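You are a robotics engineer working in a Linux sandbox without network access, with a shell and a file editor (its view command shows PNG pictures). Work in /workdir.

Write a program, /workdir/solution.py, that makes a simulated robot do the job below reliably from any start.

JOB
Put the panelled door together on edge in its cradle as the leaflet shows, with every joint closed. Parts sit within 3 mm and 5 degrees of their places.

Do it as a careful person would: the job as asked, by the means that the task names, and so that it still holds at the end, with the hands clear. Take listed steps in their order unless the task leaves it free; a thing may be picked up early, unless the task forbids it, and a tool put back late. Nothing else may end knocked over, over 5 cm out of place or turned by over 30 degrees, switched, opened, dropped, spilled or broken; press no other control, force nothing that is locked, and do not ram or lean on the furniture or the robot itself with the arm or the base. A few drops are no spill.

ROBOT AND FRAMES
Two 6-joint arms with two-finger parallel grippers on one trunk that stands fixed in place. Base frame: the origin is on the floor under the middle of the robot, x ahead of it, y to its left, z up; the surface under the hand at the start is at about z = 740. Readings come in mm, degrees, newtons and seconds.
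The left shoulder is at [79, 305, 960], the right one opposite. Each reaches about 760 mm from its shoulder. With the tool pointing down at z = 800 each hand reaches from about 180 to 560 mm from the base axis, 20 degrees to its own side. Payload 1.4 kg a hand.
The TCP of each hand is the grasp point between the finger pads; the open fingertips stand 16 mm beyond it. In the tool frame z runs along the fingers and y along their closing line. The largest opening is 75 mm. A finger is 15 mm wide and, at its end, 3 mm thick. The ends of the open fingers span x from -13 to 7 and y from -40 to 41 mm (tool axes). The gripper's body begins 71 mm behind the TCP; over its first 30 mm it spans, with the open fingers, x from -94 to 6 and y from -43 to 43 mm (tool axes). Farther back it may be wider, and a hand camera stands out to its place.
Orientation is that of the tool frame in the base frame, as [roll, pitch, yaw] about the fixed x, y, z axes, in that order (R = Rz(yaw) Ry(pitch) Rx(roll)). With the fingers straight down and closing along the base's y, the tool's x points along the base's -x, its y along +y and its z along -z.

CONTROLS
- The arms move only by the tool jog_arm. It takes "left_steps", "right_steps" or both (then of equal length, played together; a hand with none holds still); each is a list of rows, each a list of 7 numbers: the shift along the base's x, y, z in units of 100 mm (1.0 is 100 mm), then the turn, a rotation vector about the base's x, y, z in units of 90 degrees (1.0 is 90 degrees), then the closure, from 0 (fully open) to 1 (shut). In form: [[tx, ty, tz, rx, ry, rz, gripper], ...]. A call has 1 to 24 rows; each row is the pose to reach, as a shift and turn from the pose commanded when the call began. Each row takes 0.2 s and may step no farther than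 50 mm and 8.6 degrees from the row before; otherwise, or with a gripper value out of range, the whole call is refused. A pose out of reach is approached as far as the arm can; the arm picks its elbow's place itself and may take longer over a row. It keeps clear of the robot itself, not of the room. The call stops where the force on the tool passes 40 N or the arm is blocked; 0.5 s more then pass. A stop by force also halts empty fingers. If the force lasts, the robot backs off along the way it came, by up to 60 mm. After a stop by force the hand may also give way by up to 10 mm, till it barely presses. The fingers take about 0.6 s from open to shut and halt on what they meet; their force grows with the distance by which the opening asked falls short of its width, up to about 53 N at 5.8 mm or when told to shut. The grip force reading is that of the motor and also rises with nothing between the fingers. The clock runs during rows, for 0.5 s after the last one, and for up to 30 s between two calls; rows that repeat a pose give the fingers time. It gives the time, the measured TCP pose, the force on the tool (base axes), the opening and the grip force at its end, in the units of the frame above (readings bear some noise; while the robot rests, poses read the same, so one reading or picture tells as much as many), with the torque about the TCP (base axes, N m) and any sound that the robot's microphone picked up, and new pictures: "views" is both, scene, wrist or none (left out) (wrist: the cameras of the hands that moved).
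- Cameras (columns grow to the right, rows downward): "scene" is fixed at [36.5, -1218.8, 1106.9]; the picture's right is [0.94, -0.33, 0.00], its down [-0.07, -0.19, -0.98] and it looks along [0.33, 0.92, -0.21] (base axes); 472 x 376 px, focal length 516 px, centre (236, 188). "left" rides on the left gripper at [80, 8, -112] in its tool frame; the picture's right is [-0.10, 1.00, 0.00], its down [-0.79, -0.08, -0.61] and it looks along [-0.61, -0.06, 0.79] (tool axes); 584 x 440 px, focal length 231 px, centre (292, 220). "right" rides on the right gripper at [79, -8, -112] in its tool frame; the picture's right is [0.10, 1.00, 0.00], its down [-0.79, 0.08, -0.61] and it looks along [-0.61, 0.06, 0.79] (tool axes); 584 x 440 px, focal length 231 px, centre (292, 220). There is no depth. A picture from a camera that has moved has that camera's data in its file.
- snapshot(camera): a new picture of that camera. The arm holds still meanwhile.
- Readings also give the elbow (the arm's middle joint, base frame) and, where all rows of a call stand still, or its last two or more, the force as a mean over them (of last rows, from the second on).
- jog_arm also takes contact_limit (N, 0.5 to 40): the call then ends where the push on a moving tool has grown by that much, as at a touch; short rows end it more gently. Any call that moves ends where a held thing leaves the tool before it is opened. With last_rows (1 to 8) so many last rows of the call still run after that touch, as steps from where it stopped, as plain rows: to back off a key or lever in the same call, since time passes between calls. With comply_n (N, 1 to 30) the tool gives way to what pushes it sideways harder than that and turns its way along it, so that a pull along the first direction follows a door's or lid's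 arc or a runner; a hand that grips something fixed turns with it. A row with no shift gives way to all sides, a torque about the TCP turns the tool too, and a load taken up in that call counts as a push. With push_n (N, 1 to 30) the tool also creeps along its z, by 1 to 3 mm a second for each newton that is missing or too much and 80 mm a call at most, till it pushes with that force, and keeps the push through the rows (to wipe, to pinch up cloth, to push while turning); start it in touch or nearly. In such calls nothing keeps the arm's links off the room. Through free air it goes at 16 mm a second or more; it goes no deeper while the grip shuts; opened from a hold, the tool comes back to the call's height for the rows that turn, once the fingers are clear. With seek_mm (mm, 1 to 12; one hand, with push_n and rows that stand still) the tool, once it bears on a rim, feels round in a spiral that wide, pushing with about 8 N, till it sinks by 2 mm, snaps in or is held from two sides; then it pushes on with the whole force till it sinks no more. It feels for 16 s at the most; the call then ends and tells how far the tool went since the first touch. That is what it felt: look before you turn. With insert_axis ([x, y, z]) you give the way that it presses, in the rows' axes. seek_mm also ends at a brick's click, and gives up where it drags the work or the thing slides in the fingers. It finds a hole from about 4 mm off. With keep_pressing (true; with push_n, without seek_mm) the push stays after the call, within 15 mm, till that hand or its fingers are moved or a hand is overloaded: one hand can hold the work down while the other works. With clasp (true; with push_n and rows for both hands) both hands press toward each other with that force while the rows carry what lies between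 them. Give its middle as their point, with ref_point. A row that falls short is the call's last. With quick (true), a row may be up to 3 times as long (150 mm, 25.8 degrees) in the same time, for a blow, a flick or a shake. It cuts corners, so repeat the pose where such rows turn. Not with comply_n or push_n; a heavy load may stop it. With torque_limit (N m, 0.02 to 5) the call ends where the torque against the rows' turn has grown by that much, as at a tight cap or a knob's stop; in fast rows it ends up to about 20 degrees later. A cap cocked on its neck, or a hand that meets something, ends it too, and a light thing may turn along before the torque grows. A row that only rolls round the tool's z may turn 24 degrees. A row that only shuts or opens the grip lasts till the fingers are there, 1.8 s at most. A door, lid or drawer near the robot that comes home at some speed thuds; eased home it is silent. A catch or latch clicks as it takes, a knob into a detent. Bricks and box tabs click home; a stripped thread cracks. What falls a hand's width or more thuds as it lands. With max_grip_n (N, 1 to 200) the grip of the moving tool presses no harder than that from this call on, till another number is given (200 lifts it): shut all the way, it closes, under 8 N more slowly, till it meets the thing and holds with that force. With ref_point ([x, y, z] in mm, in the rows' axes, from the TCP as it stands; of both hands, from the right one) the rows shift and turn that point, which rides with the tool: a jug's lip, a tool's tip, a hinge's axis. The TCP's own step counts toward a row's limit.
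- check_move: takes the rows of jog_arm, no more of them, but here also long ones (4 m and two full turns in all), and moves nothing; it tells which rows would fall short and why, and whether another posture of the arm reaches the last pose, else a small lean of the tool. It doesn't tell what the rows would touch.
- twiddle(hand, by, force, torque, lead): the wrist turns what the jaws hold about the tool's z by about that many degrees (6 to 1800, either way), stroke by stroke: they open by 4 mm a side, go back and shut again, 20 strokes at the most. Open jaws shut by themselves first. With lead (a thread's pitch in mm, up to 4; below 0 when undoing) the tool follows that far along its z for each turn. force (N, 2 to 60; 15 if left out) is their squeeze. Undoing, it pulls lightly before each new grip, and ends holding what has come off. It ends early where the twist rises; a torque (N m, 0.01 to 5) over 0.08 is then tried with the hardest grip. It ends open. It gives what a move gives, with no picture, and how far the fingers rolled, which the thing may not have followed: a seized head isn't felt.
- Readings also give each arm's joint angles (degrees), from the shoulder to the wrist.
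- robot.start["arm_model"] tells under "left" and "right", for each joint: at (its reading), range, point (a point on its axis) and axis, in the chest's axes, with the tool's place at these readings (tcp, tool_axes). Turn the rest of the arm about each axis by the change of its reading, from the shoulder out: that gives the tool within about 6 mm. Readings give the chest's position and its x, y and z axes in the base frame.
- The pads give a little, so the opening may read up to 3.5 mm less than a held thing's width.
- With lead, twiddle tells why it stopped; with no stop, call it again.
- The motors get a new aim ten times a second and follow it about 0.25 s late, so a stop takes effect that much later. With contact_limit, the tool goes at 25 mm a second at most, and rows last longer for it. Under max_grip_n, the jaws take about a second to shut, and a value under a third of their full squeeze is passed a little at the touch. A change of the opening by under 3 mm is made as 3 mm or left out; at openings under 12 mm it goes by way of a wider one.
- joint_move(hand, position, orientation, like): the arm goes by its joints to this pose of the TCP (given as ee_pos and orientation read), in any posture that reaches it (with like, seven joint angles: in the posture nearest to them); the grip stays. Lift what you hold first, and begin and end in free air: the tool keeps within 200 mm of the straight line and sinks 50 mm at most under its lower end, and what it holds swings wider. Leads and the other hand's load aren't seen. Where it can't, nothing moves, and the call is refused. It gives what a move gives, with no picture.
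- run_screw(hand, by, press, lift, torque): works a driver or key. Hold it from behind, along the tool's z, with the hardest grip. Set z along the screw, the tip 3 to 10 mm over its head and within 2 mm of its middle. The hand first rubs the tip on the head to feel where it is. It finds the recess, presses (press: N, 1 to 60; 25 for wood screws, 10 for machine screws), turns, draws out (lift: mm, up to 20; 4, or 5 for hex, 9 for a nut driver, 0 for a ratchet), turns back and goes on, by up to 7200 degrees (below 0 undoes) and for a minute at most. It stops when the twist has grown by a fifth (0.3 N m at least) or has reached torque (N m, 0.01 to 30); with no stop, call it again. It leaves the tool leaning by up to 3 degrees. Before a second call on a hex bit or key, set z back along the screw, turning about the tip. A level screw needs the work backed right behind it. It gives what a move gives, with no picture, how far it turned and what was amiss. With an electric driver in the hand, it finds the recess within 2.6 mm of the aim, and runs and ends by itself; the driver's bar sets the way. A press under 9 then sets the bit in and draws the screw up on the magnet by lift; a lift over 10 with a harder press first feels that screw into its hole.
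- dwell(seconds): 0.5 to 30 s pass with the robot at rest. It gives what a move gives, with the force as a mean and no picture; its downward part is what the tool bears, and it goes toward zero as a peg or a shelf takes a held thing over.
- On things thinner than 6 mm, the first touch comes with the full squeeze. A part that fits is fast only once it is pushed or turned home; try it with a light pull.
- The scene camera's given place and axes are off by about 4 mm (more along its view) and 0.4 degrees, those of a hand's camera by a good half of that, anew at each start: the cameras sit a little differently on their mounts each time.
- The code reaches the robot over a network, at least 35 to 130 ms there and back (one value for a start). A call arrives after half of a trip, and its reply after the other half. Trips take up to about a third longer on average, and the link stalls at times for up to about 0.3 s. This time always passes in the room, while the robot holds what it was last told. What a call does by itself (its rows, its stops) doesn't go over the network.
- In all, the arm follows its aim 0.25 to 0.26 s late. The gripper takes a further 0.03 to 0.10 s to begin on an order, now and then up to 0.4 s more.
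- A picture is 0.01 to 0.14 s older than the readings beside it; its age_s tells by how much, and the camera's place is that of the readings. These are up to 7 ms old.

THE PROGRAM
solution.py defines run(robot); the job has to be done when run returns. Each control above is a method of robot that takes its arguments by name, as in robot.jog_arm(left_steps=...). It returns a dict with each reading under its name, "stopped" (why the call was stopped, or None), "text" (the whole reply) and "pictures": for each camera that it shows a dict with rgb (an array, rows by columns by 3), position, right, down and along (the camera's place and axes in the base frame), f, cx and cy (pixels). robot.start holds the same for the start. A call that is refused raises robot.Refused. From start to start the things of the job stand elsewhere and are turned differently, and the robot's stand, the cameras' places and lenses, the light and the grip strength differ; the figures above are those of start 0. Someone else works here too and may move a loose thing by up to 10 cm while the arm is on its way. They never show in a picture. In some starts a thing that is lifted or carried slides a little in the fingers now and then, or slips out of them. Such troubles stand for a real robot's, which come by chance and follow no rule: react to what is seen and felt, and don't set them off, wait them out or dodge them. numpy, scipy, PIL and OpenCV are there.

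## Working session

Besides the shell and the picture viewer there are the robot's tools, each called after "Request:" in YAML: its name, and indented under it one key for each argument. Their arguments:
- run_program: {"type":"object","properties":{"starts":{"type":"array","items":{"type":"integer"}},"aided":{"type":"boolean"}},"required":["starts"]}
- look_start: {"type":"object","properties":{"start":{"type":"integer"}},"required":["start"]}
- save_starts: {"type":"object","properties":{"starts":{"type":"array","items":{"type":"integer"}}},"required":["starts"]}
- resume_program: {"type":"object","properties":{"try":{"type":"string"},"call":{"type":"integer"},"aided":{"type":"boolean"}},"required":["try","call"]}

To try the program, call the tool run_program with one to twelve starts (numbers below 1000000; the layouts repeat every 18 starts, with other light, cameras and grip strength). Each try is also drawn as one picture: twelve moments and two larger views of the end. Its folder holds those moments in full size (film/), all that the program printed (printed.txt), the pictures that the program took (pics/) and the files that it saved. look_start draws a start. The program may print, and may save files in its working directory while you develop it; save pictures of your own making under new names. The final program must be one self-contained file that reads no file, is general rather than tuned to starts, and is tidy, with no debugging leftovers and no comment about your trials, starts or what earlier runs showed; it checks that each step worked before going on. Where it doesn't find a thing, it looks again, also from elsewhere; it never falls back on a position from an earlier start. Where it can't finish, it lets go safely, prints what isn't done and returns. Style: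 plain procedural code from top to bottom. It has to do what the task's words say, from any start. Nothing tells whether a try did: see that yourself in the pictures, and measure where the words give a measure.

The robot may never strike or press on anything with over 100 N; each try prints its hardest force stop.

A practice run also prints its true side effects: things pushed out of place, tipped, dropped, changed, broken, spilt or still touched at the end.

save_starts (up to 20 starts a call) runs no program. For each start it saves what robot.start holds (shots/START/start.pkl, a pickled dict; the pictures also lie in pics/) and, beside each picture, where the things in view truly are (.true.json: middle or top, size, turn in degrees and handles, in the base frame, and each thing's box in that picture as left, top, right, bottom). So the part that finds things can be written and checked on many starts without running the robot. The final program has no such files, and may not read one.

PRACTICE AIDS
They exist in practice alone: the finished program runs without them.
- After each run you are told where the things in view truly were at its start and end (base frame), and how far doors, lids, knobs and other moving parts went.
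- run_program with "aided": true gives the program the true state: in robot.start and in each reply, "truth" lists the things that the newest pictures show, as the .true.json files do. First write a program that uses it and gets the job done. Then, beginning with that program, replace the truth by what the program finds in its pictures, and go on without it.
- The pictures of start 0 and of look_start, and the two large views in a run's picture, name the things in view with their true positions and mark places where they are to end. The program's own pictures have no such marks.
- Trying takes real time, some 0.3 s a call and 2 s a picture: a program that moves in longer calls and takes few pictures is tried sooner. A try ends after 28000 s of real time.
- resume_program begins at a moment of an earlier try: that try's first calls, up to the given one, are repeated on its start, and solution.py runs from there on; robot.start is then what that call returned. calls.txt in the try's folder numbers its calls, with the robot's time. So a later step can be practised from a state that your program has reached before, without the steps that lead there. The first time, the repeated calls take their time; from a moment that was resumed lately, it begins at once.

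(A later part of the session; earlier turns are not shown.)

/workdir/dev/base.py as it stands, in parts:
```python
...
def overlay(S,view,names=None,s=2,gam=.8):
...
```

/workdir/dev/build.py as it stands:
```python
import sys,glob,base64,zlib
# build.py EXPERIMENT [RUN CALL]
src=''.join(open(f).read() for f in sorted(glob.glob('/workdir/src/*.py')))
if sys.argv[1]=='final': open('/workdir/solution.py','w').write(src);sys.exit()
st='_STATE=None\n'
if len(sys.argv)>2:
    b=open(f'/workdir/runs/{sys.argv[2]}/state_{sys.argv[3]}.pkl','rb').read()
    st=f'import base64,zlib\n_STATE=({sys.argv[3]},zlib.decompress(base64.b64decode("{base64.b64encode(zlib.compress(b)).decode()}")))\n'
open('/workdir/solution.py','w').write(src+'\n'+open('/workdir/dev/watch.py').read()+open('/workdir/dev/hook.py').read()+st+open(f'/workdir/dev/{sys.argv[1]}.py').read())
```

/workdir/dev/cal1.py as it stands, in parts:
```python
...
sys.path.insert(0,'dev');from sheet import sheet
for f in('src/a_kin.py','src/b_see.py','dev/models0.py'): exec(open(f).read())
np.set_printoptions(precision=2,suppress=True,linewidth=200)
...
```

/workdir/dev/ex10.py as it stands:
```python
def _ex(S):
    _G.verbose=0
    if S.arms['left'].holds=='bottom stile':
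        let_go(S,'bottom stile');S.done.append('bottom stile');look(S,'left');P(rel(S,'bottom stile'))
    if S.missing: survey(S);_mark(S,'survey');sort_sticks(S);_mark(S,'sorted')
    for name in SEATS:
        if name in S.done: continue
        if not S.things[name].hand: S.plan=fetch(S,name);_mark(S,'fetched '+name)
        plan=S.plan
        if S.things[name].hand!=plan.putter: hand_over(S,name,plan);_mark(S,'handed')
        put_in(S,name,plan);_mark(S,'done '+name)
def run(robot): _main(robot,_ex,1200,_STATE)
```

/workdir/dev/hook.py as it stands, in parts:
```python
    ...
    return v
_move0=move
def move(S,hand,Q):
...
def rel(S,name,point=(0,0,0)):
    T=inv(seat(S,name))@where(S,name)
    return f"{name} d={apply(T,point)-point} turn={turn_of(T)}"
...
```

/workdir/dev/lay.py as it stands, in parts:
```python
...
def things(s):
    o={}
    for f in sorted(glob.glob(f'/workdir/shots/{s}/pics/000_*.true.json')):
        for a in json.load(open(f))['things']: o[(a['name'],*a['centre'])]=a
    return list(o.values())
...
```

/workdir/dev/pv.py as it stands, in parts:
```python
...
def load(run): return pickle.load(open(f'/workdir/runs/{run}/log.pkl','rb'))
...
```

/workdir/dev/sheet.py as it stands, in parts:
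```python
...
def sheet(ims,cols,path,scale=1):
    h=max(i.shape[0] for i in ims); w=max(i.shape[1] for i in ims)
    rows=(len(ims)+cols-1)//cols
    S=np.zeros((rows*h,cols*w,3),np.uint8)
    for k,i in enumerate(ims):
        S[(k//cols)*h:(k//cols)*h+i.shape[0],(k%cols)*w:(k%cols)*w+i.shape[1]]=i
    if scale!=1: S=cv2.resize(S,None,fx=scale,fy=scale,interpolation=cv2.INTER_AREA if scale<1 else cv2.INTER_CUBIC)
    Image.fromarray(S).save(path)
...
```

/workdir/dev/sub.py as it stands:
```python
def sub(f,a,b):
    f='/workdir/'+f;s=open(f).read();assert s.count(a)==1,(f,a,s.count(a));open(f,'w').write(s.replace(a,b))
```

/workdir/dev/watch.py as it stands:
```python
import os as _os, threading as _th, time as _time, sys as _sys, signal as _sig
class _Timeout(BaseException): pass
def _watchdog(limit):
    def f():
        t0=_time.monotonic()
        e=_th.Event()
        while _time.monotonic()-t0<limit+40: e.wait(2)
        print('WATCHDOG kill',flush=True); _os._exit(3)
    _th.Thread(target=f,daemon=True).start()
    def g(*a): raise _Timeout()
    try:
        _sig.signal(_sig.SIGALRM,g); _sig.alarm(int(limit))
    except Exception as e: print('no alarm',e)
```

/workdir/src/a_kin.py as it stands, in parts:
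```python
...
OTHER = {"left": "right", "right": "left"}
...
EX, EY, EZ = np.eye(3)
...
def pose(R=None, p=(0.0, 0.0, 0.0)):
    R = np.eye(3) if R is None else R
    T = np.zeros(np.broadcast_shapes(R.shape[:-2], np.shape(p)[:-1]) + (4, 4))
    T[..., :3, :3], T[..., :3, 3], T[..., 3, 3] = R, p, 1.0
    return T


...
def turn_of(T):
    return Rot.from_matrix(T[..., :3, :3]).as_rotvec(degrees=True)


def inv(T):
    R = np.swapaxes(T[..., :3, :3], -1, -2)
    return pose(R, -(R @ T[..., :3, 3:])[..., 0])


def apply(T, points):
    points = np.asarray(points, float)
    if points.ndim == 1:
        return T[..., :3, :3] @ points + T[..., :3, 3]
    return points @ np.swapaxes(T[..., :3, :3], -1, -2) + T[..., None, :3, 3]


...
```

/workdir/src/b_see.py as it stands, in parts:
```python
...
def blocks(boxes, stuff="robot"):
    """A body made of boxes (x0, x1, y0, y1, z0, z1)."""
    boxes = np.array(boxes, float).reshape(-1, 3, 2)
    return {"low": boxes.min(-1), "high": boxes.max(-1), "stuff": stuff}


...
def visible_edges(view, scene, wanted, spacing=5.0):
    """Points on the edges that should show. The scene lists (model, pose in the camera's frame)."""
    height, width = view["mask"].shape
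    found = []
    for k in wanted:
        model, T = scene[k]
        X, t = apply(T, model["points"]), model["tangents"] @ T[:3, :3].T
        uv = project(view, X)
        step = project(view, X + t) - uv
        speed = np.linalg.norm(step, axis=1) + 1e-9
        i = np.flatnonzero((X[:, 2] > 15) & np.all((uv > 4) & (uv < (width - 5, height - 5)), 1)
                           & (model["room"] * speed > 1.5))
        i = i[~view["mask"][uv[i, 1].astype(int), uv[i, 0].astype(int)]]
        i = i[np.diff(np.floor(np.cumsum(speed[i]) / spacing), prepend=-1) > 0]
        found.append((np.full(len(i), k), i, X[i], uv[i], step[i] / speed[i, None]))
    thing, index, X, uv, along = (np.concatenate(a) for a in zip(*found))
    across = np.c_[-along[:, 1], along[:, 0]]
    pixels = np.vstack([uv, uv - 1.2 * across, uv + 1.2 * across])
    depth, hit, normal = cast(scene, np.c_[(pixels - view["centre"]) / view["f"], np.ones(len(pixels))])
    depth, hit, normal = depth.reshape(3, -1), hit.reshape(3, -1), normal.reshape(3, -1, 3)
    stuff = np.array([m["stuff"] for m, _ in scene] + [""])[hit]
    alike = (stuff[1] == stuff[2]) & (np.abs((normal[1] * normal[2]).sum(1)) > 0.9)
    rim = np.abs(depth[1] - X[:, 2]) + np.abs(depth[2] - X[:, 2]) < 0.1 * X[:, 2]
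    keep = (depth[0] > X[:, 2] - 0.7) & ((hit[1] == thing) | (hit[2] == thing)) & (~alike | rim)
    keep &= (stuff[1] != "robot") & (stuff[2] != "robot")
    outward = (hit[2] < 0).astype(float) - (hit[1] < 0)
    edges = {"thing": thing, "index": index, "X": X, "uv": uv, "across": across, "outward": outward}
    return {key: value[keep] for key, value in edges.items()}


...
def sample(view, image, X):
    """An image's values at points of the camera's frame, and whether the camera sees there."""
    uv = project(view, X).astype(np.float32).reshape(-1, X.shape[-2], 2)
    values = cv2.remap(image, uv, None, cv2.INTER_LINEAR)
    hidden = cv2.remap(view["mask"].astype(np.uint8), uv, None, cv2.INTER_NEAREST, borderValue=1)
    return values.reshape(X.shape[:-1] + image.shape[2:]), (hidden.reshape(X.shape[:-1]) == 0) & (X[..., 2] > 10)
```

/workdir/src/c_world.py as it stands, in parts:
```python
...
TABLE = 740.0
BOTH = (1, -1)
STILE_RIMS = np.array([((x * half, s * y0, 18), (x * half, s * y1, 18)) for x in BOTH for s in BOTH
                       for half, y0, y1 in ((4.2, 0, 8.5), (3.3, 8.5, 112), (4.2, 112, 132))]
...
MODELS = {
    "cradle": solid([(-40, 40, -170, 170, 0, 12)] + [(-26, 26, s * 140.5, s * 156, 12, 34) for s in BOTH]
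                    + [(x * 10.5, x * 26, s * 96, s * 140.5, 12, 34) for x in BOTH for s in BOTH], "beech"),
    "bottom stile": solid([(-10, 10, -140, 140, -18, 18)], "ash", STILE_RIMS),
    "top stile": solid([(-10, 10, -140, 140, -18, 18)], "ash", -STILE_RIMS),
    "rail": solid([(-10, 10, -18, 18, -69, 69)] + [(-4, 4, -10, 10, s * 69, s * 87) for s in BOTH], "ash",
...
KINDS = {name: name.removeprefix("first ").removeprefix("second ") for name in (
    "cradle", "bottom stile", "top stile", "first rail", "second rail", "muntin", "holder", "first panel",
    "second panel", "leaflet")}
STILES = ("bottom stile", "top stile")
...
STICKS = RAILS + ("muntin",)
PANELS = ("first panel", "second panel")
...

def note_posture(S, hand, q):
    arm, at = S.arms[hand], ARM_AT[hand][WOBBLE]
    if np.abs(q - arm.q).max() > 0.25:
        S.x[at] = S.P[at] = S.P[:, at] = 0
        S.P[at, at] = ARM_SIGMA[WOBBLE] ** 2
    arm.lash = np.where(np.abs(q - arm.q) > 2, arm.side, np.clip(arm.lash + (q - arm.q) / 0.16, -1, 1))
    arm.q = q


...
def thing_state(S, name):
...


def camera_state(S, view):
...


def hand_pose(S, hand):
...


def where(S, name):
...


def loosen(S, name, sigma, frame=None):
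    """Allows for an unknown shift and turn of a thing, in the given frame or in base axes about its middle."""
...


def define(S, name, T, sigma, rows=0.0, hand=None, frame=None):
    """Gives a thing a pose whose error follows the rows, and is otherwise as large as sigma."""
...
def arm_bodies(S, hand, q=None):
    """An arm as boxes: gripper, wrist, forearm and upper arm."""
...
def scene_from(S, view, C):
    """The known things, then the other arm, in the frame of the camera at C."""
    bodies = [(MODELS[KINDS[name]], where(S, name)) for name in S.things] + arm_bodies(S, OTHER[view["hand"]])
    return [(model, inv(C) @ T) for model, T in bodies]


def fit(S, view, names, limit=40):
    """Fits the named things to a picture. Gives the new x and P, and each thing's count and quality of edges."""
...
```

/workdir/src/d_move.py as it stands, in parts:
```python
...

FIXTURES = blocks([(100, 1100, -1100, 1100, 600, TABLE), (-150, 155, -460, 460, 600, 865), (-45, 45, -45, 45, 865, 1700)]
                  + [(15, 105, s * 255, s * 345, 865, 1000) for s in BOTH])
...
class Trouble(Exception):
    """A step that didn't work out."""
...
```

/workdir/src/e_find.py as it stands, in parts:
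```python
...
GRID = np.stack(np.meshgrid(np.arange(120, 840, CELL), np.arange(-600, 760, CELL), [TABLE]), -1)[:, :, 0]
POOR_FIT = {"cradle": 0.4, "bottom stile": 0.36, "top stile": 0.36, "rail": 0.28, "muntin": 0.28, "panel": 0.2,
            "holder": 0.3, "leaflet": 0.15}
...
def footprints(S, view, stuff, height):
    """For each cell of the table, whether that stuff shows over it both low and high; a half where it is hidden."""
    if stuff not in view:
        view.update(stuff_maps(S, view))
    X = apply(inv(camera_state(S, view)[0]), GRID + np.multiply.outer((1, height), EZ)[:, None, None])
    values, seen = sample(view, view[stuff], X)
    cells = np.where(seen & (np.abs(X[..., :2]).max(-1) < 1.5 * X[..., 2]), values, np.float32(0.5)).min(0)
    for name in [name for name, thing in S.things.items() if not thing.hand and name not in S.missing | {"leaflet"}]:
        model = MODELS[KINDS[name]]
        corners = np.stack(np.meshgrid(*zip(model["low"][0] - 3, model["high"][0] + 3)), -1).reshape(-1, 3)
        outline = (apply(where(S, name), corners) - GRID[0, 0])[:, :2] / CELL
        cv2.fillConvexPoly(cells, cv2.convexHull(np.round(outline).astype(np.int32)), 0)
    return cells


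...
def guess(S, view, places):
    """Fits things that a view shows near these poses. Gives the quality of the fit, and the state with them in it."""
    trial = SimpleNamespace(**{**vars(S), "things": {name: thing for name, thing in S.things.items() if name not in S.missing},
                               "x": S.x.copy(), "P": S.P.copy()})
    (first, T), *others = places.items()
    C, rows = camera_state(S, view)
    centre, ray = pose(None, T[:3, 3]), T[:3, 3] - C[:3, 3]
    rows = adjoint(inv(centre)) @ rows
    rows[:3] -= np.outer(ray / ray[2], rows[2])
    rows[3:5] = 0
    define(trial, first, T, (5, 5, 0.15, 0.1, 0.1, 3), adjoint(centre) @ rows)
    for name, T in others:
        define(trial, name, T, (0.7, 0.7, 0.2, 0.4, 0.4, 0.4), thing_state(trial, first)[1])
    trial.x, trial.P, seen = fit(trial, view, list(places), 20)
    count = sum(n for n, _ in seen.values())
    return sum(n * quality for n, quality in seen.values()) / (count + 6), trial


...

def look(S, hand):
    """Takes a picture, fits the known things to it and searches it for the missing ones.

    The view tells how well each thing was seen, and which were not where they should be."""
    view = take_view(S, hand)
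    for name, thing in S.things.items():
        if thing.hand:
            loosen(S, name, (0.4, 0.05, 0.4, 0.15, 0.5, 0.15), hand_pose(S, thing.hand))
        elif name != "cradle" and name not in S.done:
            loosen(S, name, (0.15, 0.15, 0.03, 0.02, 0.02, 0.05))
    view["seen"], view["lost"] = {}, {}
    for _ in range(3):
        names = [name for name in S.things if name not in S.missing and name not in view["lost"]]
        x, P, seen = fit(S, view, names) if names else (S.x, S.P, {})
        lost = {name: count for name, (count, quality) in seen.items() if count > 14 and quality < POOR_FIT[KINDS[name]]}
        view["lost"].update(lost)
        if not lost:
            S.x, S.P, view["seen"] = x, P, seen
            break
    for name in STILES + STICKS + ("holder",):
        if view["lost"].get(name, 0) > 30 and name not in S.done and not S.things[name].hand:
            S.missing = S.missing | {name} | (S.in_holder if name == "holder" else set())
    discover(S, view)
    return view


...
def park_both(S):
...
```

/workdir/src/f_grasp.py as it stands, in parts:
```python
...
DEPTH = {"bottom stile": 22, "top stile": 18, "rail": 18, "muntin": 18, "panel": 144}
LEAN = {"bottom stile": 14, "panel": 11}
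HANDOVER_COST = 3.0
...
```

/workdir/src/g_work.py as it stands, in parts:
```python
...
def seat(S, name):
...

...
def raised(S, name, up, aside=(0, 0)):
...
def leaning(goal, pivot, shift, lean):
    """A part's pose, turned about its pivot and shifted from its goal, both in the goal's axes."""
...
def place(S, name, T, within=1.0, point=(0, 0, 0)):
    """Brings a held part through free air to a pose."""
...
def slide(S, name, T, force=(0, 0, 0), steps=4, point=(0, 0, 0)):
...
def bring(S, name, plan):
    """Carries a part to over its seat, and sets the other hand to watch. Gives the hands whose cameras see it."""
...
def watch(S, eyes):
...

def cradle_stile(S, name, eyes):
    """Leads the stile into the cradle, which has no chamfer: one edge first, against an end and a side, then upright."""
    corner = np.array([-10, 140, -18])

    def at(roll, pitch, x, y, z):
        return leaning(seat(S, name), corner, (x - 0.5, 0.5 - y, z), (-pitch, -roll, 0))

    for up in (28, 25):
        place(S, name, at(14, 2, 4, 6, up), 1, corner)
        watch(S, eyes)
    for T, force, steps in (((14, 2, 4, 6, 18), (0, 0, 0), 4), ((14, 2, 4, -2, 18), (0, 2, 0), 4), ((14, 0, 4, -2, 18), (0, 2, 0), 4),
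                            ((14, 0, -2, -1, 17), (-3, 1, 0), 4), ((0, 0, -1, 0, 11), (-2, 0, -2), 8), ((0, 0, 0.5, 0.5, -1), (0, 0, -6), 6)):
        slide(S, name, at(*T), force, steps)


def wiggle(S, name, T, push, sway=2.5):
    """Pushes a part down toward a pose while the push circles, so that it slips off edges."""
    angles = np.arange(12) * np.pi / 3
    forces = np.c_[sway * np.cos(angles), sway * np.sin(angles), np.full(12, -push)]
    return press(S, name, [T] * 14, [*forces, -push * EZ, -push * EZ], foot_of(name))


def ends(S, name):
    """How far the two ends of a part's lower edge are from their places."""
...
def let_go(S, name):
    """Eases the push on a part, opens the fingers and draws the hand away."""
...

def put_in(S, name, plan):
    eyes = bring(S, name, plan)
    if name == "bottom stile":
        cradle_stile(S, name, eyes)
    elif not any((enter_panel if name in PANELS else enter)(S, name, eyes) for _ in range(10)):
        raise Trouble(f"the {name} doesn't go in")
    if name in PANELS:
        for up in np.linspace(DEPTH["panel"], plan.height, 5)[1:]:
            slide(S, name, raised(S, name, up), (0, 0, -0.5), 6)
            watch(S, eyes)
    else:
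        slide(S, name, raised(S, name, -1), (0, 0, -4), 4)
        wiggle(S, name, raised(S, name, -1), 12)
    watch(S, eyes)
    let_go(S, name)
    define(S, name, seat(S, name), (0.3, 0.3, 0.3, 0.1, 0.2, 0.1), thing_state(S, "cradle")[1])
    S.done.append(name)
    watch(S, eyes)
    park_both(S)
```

```bash
cd /workdir; cat > /tmp/e.py <<'EOF'
exec(open('dev/sub.py').read())
sub('src/c_world.py','''    bodies = [(MODELS[KINDS[name]], where(S, name)) for name in S.things] + arm_bodies(S, OTHER[view["hand"]])
    return [(model, inv(C) @ T) for model, T in bodies]''','''    bodies = [(MODELS[KINDS[name]], where(S, name)) for name in S.things] + arm_bodies(S, OTHER[view["hand"]])
    return [(model, inv(C) @ T) for model, T in bodies + [(blocks([STAND]), pose())]]''')
sub('src/c_world.py','''BOTH = (1, -1)
''','''STAND = (-150, 155, -460, 460, 600, 865)
BOTH = (1, -1)
''')
sub('src/c_world.py','''"""The known things, then the other arm, in the frame of the camera at C."""''','''"""The known things, then the other arm and the robot's stand, in the frame of the camera at C."""''')
sub('src/d_move.py','(-150, 155, -460, 460, 600, 865)','STAND')
sub('src/c_world.py','''def note_posture(''','''def fork(S):
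    """A copy of the state to try something on."""
    return SimpleNamespace(**{**vars(S), "things": dict(S.things), "x": S.x.copy(), "P": S.P.copy()})


def note_posture(''')
sub('src/e_find.py','''    trial = SimpleNamespace(**{**vars(S), "things": {name: thing for name, thing in S.things.items() if name not in S.missing},
                               "x": S.x.copy(), "P": S.P.copy()})
''','''    trial = fork(S)
    trial.things = {name: thing for name, thing in S.things.items() if name not in S.missing}
''')
sub('src/e_find.py','''def look(S, hand):''','''def refit(S, view, name, sigma, frame):
    """Lets a thing shift by about sigma, if it then fits the picture clearly better."""
    trial = fork(S)
    loosen(trial, name, sigma, frame)
    x, P, seen = fit(trial, view, [name])
    count, quality = seen.get(name, (0, 0))
    if count > 20 and quality > max(view["seen"].get(name, (0, 0))[1], POOR_FIT[KINDS[name]]) + 0.12:
        S.x, S.P, view["seen"][name] = x, P, (count, quality)
        view["lost"].pop(name, None)


def look(S, hand):''')
sub('src/e_find.py','''    for name in STILES + STICKS + ("holder",):
        if view["lost"]''','''    for name, thing in S.things.items():
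        if thing.hand and (name in view["seen"] or name in view["lost"]):
            refit(S, view, name, (9, 0.2, 9, 0.3, 4, 0.3), hand_pose(S, thing.hand))
    for name in STILES + STICKS + ("holder",):
        if view["lost"]''')
s=open('src/g_work.py').read()
a=s.index('def cradle_stile');b=s.index('def wiggle')
s=s[:a]+'''def cradle_stile(S, name, eyes):
    """Leads the stile into the cradle, which has no chamfer: one edge first, against an end and a side, then upright."""
    corner = np.array([-10, 140, -18])

    def at(roll, pitch, x, y, z):
        return leaning(seat(S, name), corner, (x - 0.5, 0.5 - y, z), (-pitch, -roll, 0))

    for up in (29, 25):
        place(S, name, at(16, 3, 4.5, 8, up), 1.5, corner)
        watch(S, eyes)
    for T, force, steps in (((16, 3, 4.5, 8, 15), (0, 0, -1.5), 3), ((16, 3, 4.5, -2, 15), (0, 2, -1.5), 4),
                            ((16, 0, 4.5, -2, 15), (0, 2, -2), 4), ((16, 0, -2, -1, 16), (-3, 1, -1), 4),
                            ((0, 0, -1, 0, 11), (-2, 0, -2), 8), ((0, 0, 0.5, 0.5, -1), (0, 0, -6), 6)):
        slide(S, name, at(*T), force, steps)
    return ends(S, name)[:, 2].max() < DEPTH[name] - 5


'''+s[b:]
a=s.index('def put_in')
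s=s[:a]+'''def lower(S, name, plan, eyes):
    """Leads a part that has entered down to where the hand lets it go. Tells whether it has got there."""
    if name in PANELS:
        for up in np.linspace(DEPTH["panel"], plan.height, 5)[1:]:
            slide(S, name, raised(S, name, up), (0, 0, -0.5), 6)
            watch(S, eyes)
        return ends(S, name)[:, 2].max() < plan.height + 8
    slide(S, name, raised(S, name, -1), (0, 0, -4), 4)
    for push in (12, 18, 24):
        wiggle(S, name, raised(S, name, -1), push)
        slide(S, name, raised(S, name, 0), (0, 0, -2), 1)
        watch(S, eyes)
        if ends(S, name)[:, 2].max() < 1.5:
            return True
    return False


def put_in(S, name, plan):
    eyes = bring(S, name, plan)
    mate = {"bottom stile": cradle_stile, "panel": enter_panel}.get(KINDS[name], enter)
    if not any(mate(S, name, eyes) and lower(S, name, plan, eyes) for _ in range(10)):
        raise Trouble(f"the {name} doesn't go in")
    let_go(S, name)
    define(S, name, seat(S, name), (0.3, 0.3, 0.3, 0.1, 0.2, 0.1), thing_state(S, "cradle")[1])
    S.done.append(name)
    watch(S, eyes)
    park_both(S)
'''
open('src/g_work.py','w').write(s)
sub('src/f_grasp.py','"bottom stile": 14,','"bottom stile": 16,')
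sub('dev/ex10.py','''    if S.arms['left'].holds=='bottom stile':
        let_go(S,'bottom stile');S.done.append('bottom stile');look(S,'left');P(rel(S,'bottom stile'))
''','')
sub('dev/hook.py','''_move0=move''','''_refit0=refit
def refit(S,view,name,*a):
    T=where(S,name);b=view['seen'].get(name);_refit0(S,view,name,*a)
    if view['seen'].get(name) is not b: P('REFIT',name,b,view['seen'][name],(inv(T)@where(S,name))[:3,3],turn_of(inv(T)@where(S,name)))
_move0=move''')
EOF
python3 /tmp/e.py; cat > dev/t25.py <<'EOF'
# replay looks of a run with the present code : t25.py RUN calls
exec(open('/workdir/dev/pv.py').read().split("if __name__")[0])
L={l['n']:l for l in load(sys.argv[1])};ims=[]
for k in sys.argv[2].split(','):
    l=L[int(k)];S=SimpleNamespace(**pickle.loads(l['S']))
    S.robot=SimpleNamespace(snapshot=lambda camera:l['reply'])
    b={n:where(S,n) for n in S.things};t=time.time();v=look(S,l['args']['camera'])
    print(k,f'{time.time()-t:.2f}',{n:(a,round(q,2)) for n,(a,q) in v['seen'].items()},v['lost'])
    for n in b:
        d=inv(b[n])@where(S,n)
        if np.abs(d[:3,3]).max()>2: print('   ',n,d[:3,3],turn_of(d))
    ims.append(overlay(S,v,s=1))
sheet(ims,3,'/workdir/dev/s.png')
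EOF
python3 dev/t25.py 025_start19 100,105,111,113,115,120
```

```text
100 0.06 {'cradle': (78, np.float64(0.72)), 'bottom stile': (154, np.float64(0.74)), 'holder': (44, np.float64(0.95)), 'first panel': (33, np.float64(0.33)), 'muntin': (207, np.float64(0.65)), 'first rail': (83, np.float64(0.73)), 'second rail': (33, np.float64(0.69))} {}
105 0.06 {'cradle': (70, np.float64(0.83)), 'bottom stile': (174, np.float64(0.75)), 'holder': (37, np.float64(0.98)), 'first panel': (4, np.float64(0.37)), 'muntin': (217, np.float64(0.64)), 'first rail': (72, np.float64(0.95)), 'second rail': (14, np.float64(0.71))} {}
111 0.07 {'cradle': (80, np.float64(0.82)), 'bottom stile': (175, np.float64(0.75)), 'holder': (36, np.float64(0.99)), 'muntin': (214, np.float64(0.64)), 'first rail': (29, np.float64(0.89)), 'second rail': (18, np.float64(0.74))} {}
113 0.12 {'cradle': (11, np.float64(0.94)), 'top stile': (80, np.float64(0.83)), 'leaflet': (234, np.float64(0.69)), 'bottom stile': (204, np.float64(0.78)), 'first rail': (53, np.float64(0.35))} {}
    first rail [ 1.25 -0.08 -2.75] [-0.49 -0.57 -0.1 ]
115 0.14 {'cradle': (111, np.float64(0.69)), 'leaflet': (142, np.float64(0.34)), 'bottom stile': (83, np.float64(0.59)), 'holder': (31, np.float64(0.32)), 'second panel': (10, np.float64(0.05)), 'muntin': (22, np.float64(0.56)), 'second rail': (31, np.float64(0.38))} {'first panel': 18, 'first rail': 92}
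    leaflet [ 0.56  2.64 -0.02] [-0.05 -0.02 -0.27]
120 0.15 {'cradle': (12, np.float64(0.95)), 'top stile': (73, np.float64(0.88)), 'leaflet': (235, np.float64(0.63)), 'bottom stile': (243, np.float64(0.75)), 'first rail': (52, np.float64(0.37))} {}
```

View /workdir/dev/s.png

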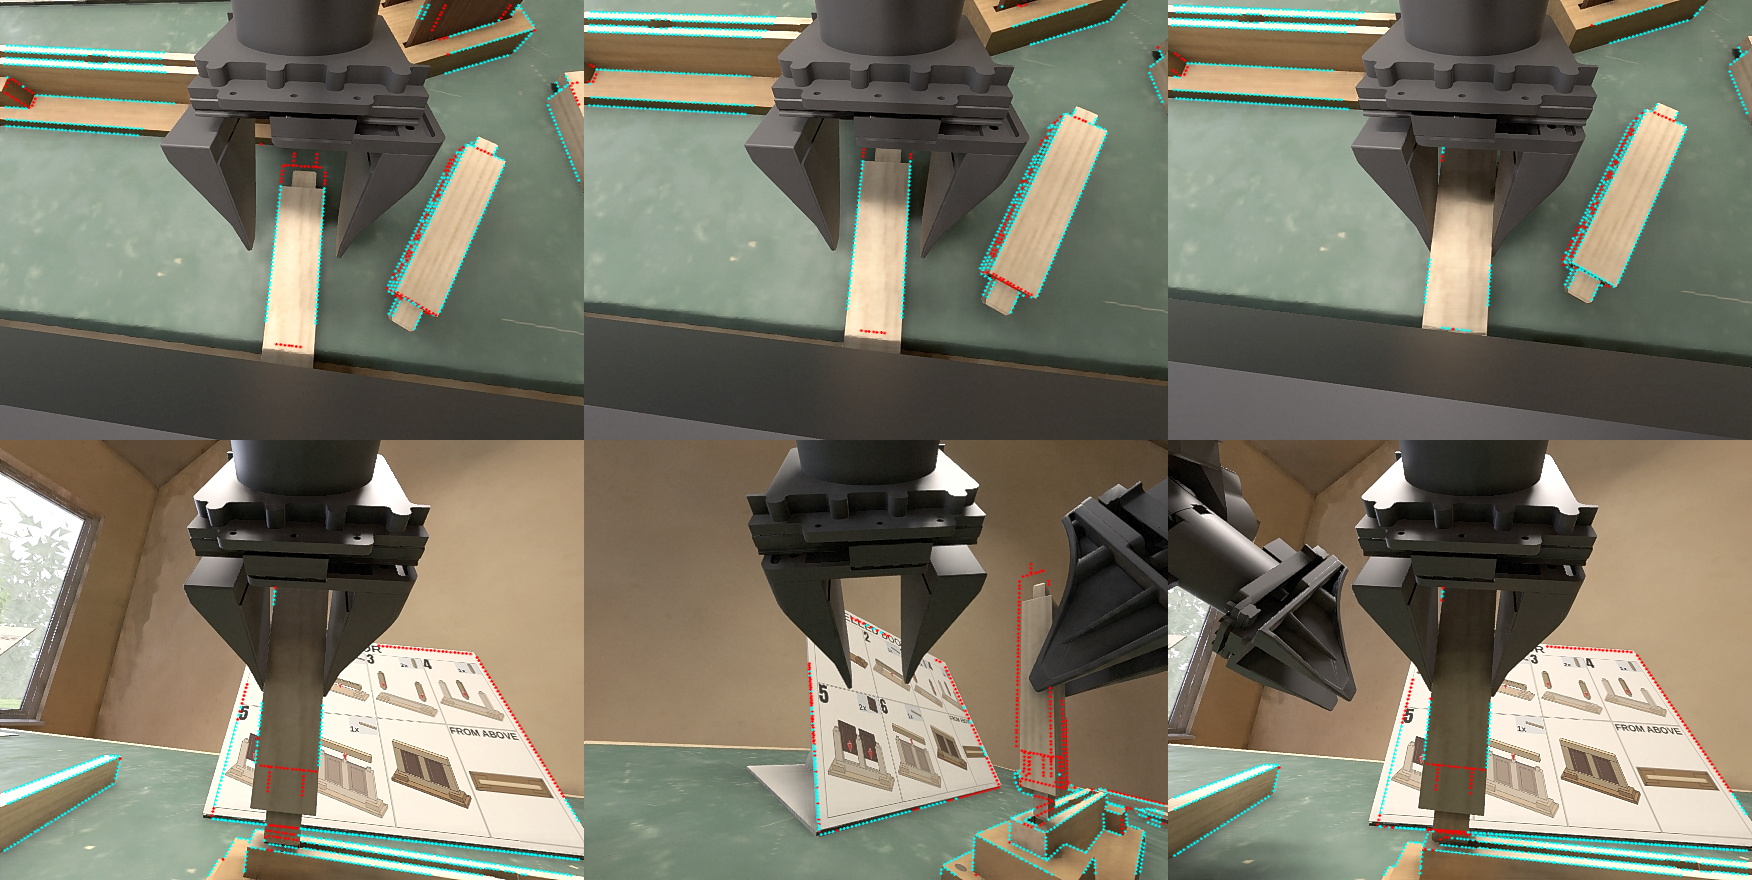

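```bash
cd /workdir; cat > /tmp/e.py <<'EOF'
exec(open('dev/sub.py').read())
s=open('src/e_find.py').read()
a=s.index('def refit');b=s.index('def look(S')
s=s[:a]+'''def refit(S, view, name, shifts, sigma):
    """Tries a thing at other places, shifted in its own axes, and keeps one that fits the picture clearly better."""
    least = max(view["seen"].get(name, (0, 0))[1], POOR_FIT[KINDS[name]] + 0.06) + 0.06
    found = []
    for shift in shifts:
        trial = fork(S)
        trial.things[name] = SimpleNamespace(T=S.things[name].T @ pose(None, shift), hand=S.things[name].hand)
        loosen(trial, name, sigma, where(trial, name))
        trial.x, trial.P, seen = fit(trial, view, [name], 20)
        count, quality = seen.get(name, (0, 0))
        found.append((count * (quality - least), (count, quality), trial))
    gain, seen, trial = max(found, key=lambda f: f[0])
    if gain > 2:
        S.things, S.x, S.P, view["seen"][name] = trial.things, trial.x, trial.P, seen
        view["lost"].pop(name, None)


def check_grip(S, view, name):
    """Finds a held part anew if it has slid in the fingers."""
    closing = np.abs(inv(where(S, name))[:3, :3] @ hand_pose(S, S.things[name].hand)[:3, 1]).round()
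    along = EY if name in STILES else EZ
    shifts = [s * along for s in (-24, -12, 0, 12, 24)] + [s * np.cross(closing, along) for s in (-10, 10)]
    refit(S, view, name, shifts, np.r_[5 - 4.8 * closing, 0.3 + 3.5 * closing])


'''+s[b:]
open('src/e_find.py','w').write(s)
sub('src/e_find.py','''    for name, thing in S.things.items():
        if thing.hand and (name in view["seen"] or name in view["lost"]):
            refit(S, view, name, (9, 0.2, 9, 0.3, 4, 0.3), hand_pose(S, thing.hand))
''','''    for name in {arm.holds for arm in S.arms.values()} - {None}:
        if name in view["lost"] or view["seen"].get(name, (0, 1))[1] < POOR_FIT[KINDS[name]] + 0.25:
            check_grip(S, view, name)
''')
sub('src/e_find.py','''    X = apply(inv(camera_state(S, view)[0]), GRID + np.multiply.outer((1, height), EZ)[:, None, None])
    values, seen = sample(view, view[stuff], X)
''','''    C = camera_state(S, view)[0]
    X = apply(inv(C), GRID + np.multiply.outer((1, height), EZ)[:, None, None])
    values, seen = sample(view, view[stuff], X)
    seen &= (GRID[..., 0] - STAND[1]) * (C[2, 3] - STAND[5]) > (STAND[1] - C[0, 3]) * (STAND[5] - TABLE)
''')
sub('src/g_work.py','''        look(S, hand)
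        if name in S.missing or''','''        view = look(S, hand)
        if name in STICKS + STILES and not S.things[name].hand and name not in S.missing:
            along = EY if name in STILES else EZ
            refit(S, view, name, np.outer((-18, -9, 9, 18), along), np.r_[0.1 + 3 * along, 0.1, 0.1, 0.1])
        if name in S.missing or''')
EOF
python3 /tmp/e.py; sed -i "s/^    print(k,f/    if k=='100': refit(S,v,'first rail',np.outer((-18,-9,9,18),EZ),(.1,.1,3,.1,.1,.1))\n    print(k,f/" dev/t25.py; python3 dev/t25.py 025_start19 100,105,111,113,115,120
```

```text
100 0.12 {'cradle': (78, np.float64(0.72)), 'bottom stile': (154, np.float64(0.74)), 'holder': (44, np.float64(0.95)), 'first panel': (33, np.float64(0.33)), 'muntin': (207, np.float64(0.65)), 'first rail': (67, np.float64(1.0)), 'second rail': (33, np.float64(0.69))} {}
    top stile [-2.76 -1.85 -0.  ] [-0.    0.   -0.32]
    leaflet [ 0.33 -2.62  0.18] [ 0.16 -0.01 -0.28]
    first panel [-2.01 -1.66  0.08] [-0.04 -0.01 -0.3 ]
    second panel [-2.02 -1.74  0.01] [-0.   -0.   -0.32]
    first rail [ 0.04 -0.96 19.5 ] [-0.58 -0.01 -0.01]
105 0.05 {'cradle': (70, np.float64(0.83)), 'bottom stile': (174, np.float64(0.75)), 'holder': (37, np.float64(0.98)), 'first panel': (4, np.float64(0.37)), 'muntin': (217, np.float64(0.64)), 'first rail': (72, np.float64(0.95)), 'second rail': (14, np.float64(0.71))} {}
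111 0.05 {'cradle': (80, np.float64(0.82)), 'bottom stile': (175, np.float64(0.75)), 'holder': (36, np.float64(0.99)), 'muntin': (214, np.float64(0.64)), 'first rail': (29, np.float64(0.89)), 'second rail': (18, np.float64(0.74))} {}
113 0.25 {'cradle': (11, np.float64(0.94)), 'top stile': (80, np.float64(0.83)), 'leaflet': (234, np.float64(0.69)), 'bottom stile': (204, np.float64(0.78)), 'first rail': (71, np.float64(0.66))} {}
    first rail [  2.05  -0.27 -24.8 ] [-0.76  0.23 -0.83]
115 0.33 {'cradle': (111, np.float64(0.69)), 'leaflet': (142, np.float64(0.34)), 'bottom stile': (83, np.float64(0.59)), 'holder': (31, np.float64(0.32)), 'second panel': (10, np.float64(0.05)), 'muntin': (22, np.float64(0.56)), 'second rail': (31, np.float64(0.38))} {'first panel': 18, 'first rail': 92}
    leaflet [ 0.56  2.64 -0.02] [-0.05 -0.02 -0.27]
120 0.32 {'cradle': (12, np.float64(0.95)), 'top stile': (73, np.float64(0.88)), 'leaflet': (235, np.float64(0.63)), 'bottom stile': (243, np.float64(0.75)), 'first rail': (70, np.float64(0.65))} {}
    first rail [  0.28   0.84 -22.17] [-0.28  0.86 -0.59]
```

View /workdir/dev/s.png

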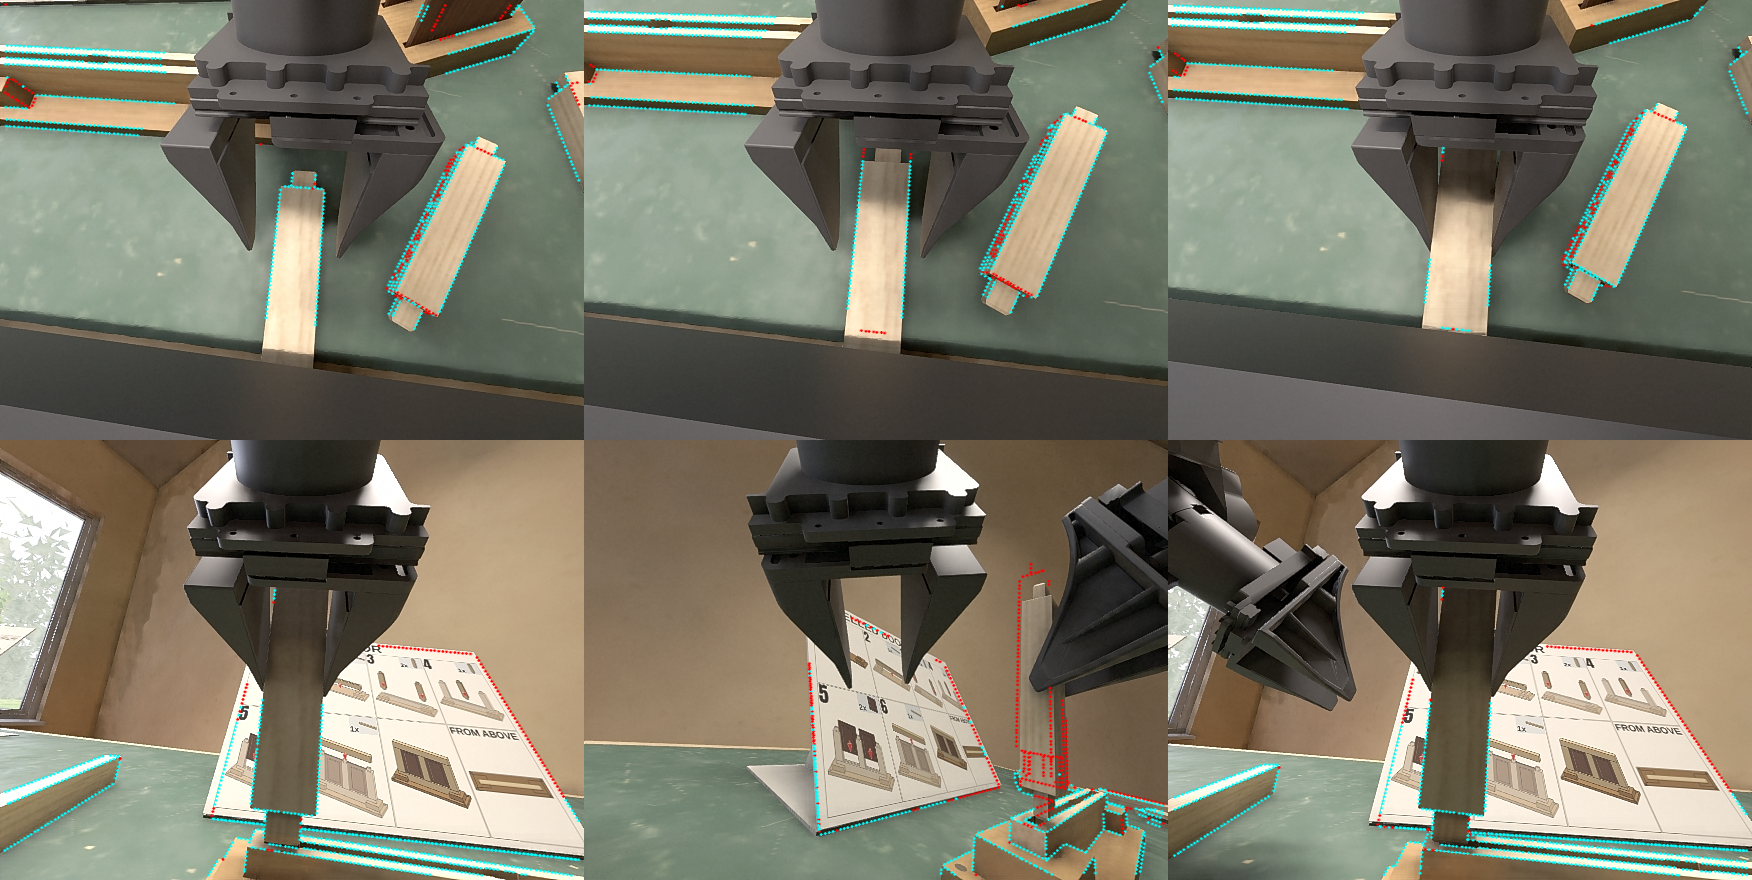

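```bash
cd /workdir; cat > /tmp/e.py <<'EOF'
exec(open('dev/sub.py').read())
sub('src/b_see.py','''    outward = (hit[2] < 0).astype(float) - (hit[1] < 0)''','''    outward = (stuff[2] == "table").astype(float) - (stuff[1] == "table")''')
sub('src/c_world.py','''    return [(model, inv(C) @ T) for model, T in bodies + [(blocks([STAND]), pose())]]''','''    room = [(blocks([STAND]), pose()), (blocks([(100, 860, -650, 900, 700, TABLE - 3)], "table"), pose())]
    return [(model, inv(C) @ T) for model, T in bodies + room]''')
sub('src/c_world.py',"then the other arm and the robot's stand, in","then the other arm and the room, in")
EOF
python3 /tmp/e.py; python3 dev/t25.py 025_start19 115,121,134 | sed 's/np.float64//g'; cat dev/t9.py
```

```text
115 0.33 {'cradle': (111, (0.69)), 'leaflet': (142, (0.42)), 'bottom stile': (84, (0.58)), 'holder': (29, (0.35)), 'second panel': (14, (0.06)), 'muntin': (22, (0.56)), 'first rail': (107, (0.55)), 'second rail': (31, (0.37))} {'first panel': 18}
    leaflet [ 0.38  2.56 -0.09] [-0.04 -0.05 -0.43]
    first rail [ -2.28   0.84 -22.35] [-0.15  0.09 -0.2 ]
121 0.35 {'cradle': (115, (0.73)), 'leaflet': (142, (0.46)), 'bottom stile': (81, (0.57)), 'first panel': (48, (0.32)), 'muntin': (26, (0.63)), 'first rail': (103, (0.54)), 'second rail': (30, (0.44))} {'holder': 26}
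    first rail [ -1.84  -0.19 -22.13] [0.09 0.3  0.18]
134 0.30 {'cradle': (114, (0.73)), 'leaflet': (180, (0.55)), 'bottom stile': (82, (0.53)), 'holder': (24, (0.36)), 'first panel': (49, (0.38)), 'muntin': (28, (0.64)), 'first rail': (103, (0.55)), 'second rail': (31, (0.45))} {}
    first rail [ -1.33  -0.16 -21.94] [-0.11  2.27 -0.  ]
exec(open('/workdir/dev/t7.py').read().split("if __name__")[0])
def report(S,W):
    o=''
    for n in KINDS:
        if n not in S.things: o+=f' NO {n}';continue
        p=where(S,n)[:3,3];c=[(np.linalg.norm(p-T[:3,3]),m) for m,T in W.items() if KINDS[m]==KINDS[n]]
        o+=f' {n[:3]}{n[-3:]}:'+(f'{min(c)[0]:.1f}' if c else f'({p[0]:.0f},{p[1]:.0f},{turn_of(where(S,n)@pose(rot(-30*EY)))[2]:.0f})')
    return o
if __name__=='__main__':
  for run in sorted(glob.glob('runs/008_*')+glob.glob('runs/009_*')+glob.glob('runs/024_*')):
    R=Replay(run);S=new_state(R)
    for h in HANDS:
        i=next(i for i,l in enumerate(R.L) if l['name']=='snapshot' and l['args']['camera']==h);p=R.L[i]['reply']['pictures'][h]
        S.arms[h].mount=inv(fk(h,ik(h,read_pose(R.L[i-1]['reply'],h))))@camera_pose(p);S.arms[h].lens['f']=p['f']
    W=truth_world(R.n);t=time.time();o='';
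    for k,h in enumerate(R.views(S)):
        if k>=16: break
        v=look(S,h);o+=f" {len(S.things)}"+''.join('!'+n for n in v['lost'])
    print(R.n,f'{time.time()-t:.1f}s',o,'\n   ',report(S,W))
```

View /workdir/dev/s.png

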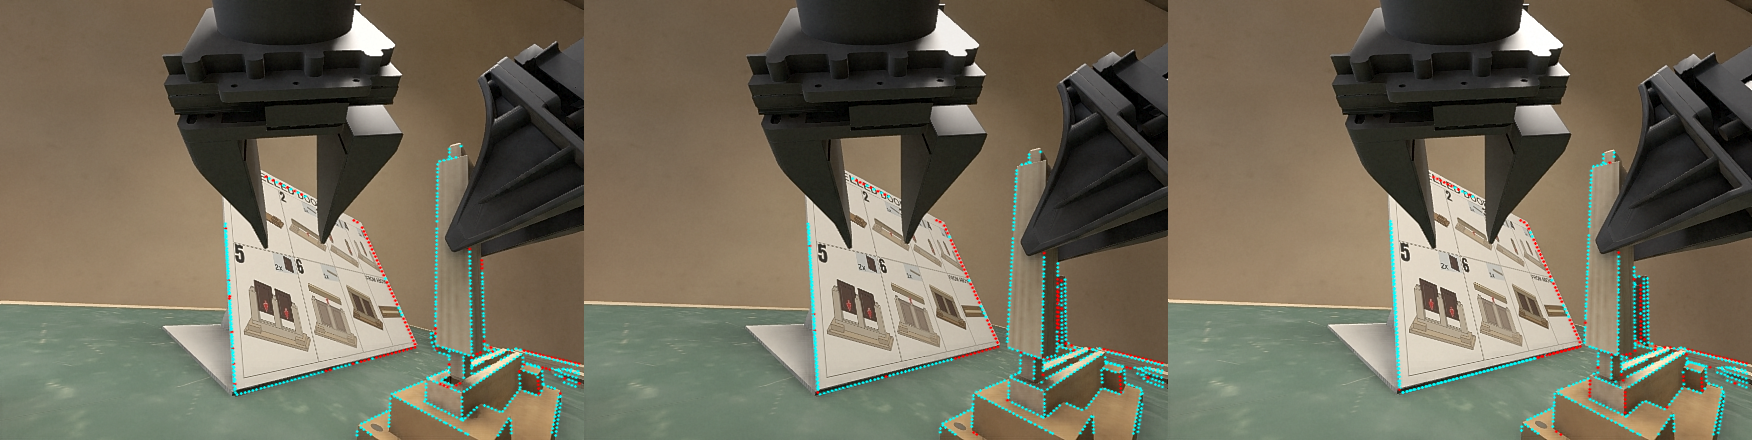

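```bash
cd /workdir; python3 dev/t9.py > /tmp/a.txt; cat > /tmp/e.py <<'EOF'
exec(open('dev/sub.py').read())
sub('src/e_find.py','''if name not in S.missing and name not in view["lost"]]''','''if name not in {*S.missing, *view["lost"], "leaflet"}]''')
EOF
python3 /tmp/e.py; python3 dev/t9.py > /tmp/b.txt; paste -d'\n' <(grep cradle: /tmp/a.txt) <(grep cradle: /tmp/b.txt) | cut -c1-190; grep -v cradle: /tmp/b.txt | cut -c1-150; python3 dev/build.py ex10
```

```text
     cradle:14.6 botile:13.6 topile:19.4 firail:11.6 secail:9.5 muntin:10.3 holder:12.5 firnel:13.0 secnel:12.7 lealet:(521,70,2)
     cradle:9.2 botile:9.0 topile:9.3 firail:9.5 secail:9.6 muntin:9.4 holder:9.9 firnel:10.4 secnel:9.9 lealet:(517,77,2)
     cradle:17.5 botile:14.6 topile:20.0 firail:15.4 secail:20.4 muntin:19.3 holder:25.1 firnel:24.9 secnel:26.4 lealet:(664,52,18)
     cradle:15.1 botile:12.8 topile:17.9 firail:12.9 secail:17.2 muntin:16.4 holder:21.7 firnel:21.4 secnel:22.6 lealet:(664,47,17)
     cradle:9.2 botile:12.1 topile:14.2 firail:5.9 secail:4.2 muntin:6.1 holder:9.2 firnel:9.1 secnel:10.3 lealet:(581,338,-8)
     cradle:8.8 botile:11.4 topile:13.6 firail:6.1 secail:4.1 muntin:6.2 holder:9.2 firnel:9.1 secnel:10.2 lealet:(583,335,-8)
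     cradle:12.0 botile:13.6 topile:14.4 firail:9.0 secail:10.2 muntin:10.4 holder:9.3 firnel:8.2 secnel:9.5 lealet:(707,260,-4)
     cradle:11.7 botile:13.1 topile:13.8 firail:9.1 secail:10.2 muntin:10.4 holder:9.3 firnel:8.3 secnel:9.4 lealet:(707,261,-5)
     cradle:4.8 botile:22.9 topile:4.4 firail:5.5 secail:5.9 muntin:5.4 holder:4.9 firnel:3.9 secnel:4.7 lealet:(632,-49,6)
     cradle:5.0 botile:22.8 topile:4.7 firail:5.4 secail:5.9 muntin:5.4 holder:4.8 firnel:3.9 secnel:4.5 lealet:(631,-49,6)
     cradle:26.3 botile:17.3 NO top stile firail:97.3 secail:37.4 muntin:149.8 holder:38.5 firnel:38.0 secnel:39.8 lealet:(645,197,9)
     cradle:26.3 botile:17.3 NO top stile firail:97.3 secail:37.6 muntin:149.9 holder:38.5 firnel:38.0 secnel:39.8 lealet:(645,198,9)
     cradle:4.3 botile:4.6 topile:4.8 firail:4.4 secail:5.0 muntin:5.1 holder:4.7 firnel:3.5 secnel:4.3 lealet:(601,17,7)
     cradle:5.1 botile:4.7 topile:4.1 firail:5.8 secail:7.4 muntin:7.0 holder:7.1 firnel:5.9 secnel:6.9 lealet:(602,14,6)
     cradle:8.7 botile:10.1 NO top stile firail:6.2 NO second rail muntin:5.8 holder:6.0 firnel:5.1 secnel:6.1 lealet:(567,44,-4)
     cradle:6.1 botile:6.5 NO top stile firail:4.9 NO second rail muntin:4.9 holder:4.2 firnel:3.4 secnel:4.2 lealet:(567,43,-5)
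     cradle:3.3 botile:2.5 topile:2.0 firail:5.2 secail:10.5 muntin:4.9 holder:5.0 firnel:4.7 secnel:4.9 lealet:(619,125,8)
     cradle:2.4 botile:2.1 topile:1.9 firail:4.0 secail:11.5 muntin:3.7 holder:3.1 firnel:2.9 secnel:2.8 lealet:(619,128,8)
     cradle:2.9 NO bottom stile topile:4.1 firail:2.1 secail:0.3 muntin:1.3 holder:1.9 firnel:3.3 secnel:2.9 lealet:(592,238,-7)
     cradle:2.1 NO bottom stile topile:3.8 firail:1.0 secail:1.5 muntin:0.9 holder:1.8 firnel:2.7 secnel:3.0 lealet:(593,235,-7)
     cradle:10.7 botile:15.5 topile:18.1 firail:3.6 NO second rail muntin:4.5 holder:8.1 firnel:8.3 secnel:9.8 lealet:(577,338,-7)
     cradle:10.7 botile:14.0 topile:16.3 firail:7.0 secail:501.1 muntin:7.2 holder:11.0 firnel:11.0 secnel:12.6 lealet:(582,337,-7)
     cradle:19.5 botile:11.9 topile:21.2 firail:21.8 secail:30.3 muntin:24.0 holder:30.2 firnel:30.7 secnel:31.6 lealet:(647,185,8)
     cradle:21.0 botile:12.8 topile:23.2 firail:23.4 secail:32.6 muntin:25.9 holder:32.7 firnel:32.6 secnel:33.9 lealet:(646,187,8)
     cradle:6.2 botile:5.0 topile:6.5 firail:596.9 NO second rail muntin:669.4 holder:11.1 firnel:10.3 secnel:11.2 lealet:(574,28,-5)
     cradle:5.6 botile:4.8 topile:5.8 NO first rail NO second rail NO muntin holder:9.2 firnel:8.8 secnel:9.5 lealet:(574,29,-6)
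     cradle:2.5 NO bottom stile topile:3.2 firail:2.1 secail:1.0 muntin:1.6 holder:1.9 firnel:3.1 secnel:1.8 lealet:(591,239,-7)
     cradle:2.5 NO bottom stile topile:3.1 firail:2.2 secail:1.1 muntin:1.6 holder:1.9 firnel:2.9 secnel:2.0 lealet:(592,237,-6)
     cradle:9.9 botile:9.4 topile:11.0 firail:49.8 secail:8.6 muntin:8.8 holder:9.4 firnel:10.1 secnel:9.4 lealet:(518,77,3)
     cradle:8.8 botile:8.6 topile:9.3 firail:49.8 secail:8.6 muntin:8.6 holder:8.9 firnel:9.4 secnel:8.7 lealet:(516,78,3)
     cradle:4.4 botile:2.3 topile:1.3 firail:6.4 secail:88.8 muntin:7.5 holder:7.7 firnel:6.2 secnel:6.9 lealet:(572,35,-4)
     cradle:5.4 botile:4.8 topile:6.3 firail:6.6 secail:9.8 muntin:8.9 holder:9.3 firnel:8.5 secnel:9.4 lealet:(573,28,-5)
19 1.8s  4 4 7 9 10 10 10 10 
20 1.9s  3 5 9 10 10 10 10 10 
22 1.5s  3 7 8 10 10 10 10 10 
25 1.7s  5 6 7 7 7 10 10 10 
27 2.2s  2 4 5 6 10 10 10 10 
28 2.9s  3 3 6 6!first rail!second rail!muntin 9 9 9 9 
29 1.9s  3 5 7 7 10 10 10 10 
31 3.0s  2 3 6 6 8 8 8 8 
32 3.0s  1 2 2 4 6 9 9 10 
35 2.2s  7 8 9 9 9 9 9 9 
22 2.9s  3 4 7 9 9 9 9 10 10!second rail 10!second rail 10 10!second rail 10 10 10 10 
28 2.2s  4 5 5 7 10 10 10 10 10 10 10!second rail 
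31 2.7s  4 4 7 7 7 7 7 7 7 7 7 7 7 7 7 7 
35 4.3s  2 3 3 6 6 9 9 9 9 9 9 9 9 9 9 9 
19 2.6s  2 3 6 10 10 10 10 10 10 10 10!first rail 10 10 10 10 10 
31 2.6s  1 3 6!muntin 9 10 10!muntin 10 10 10 10 10 10 10 10 10 10 
```

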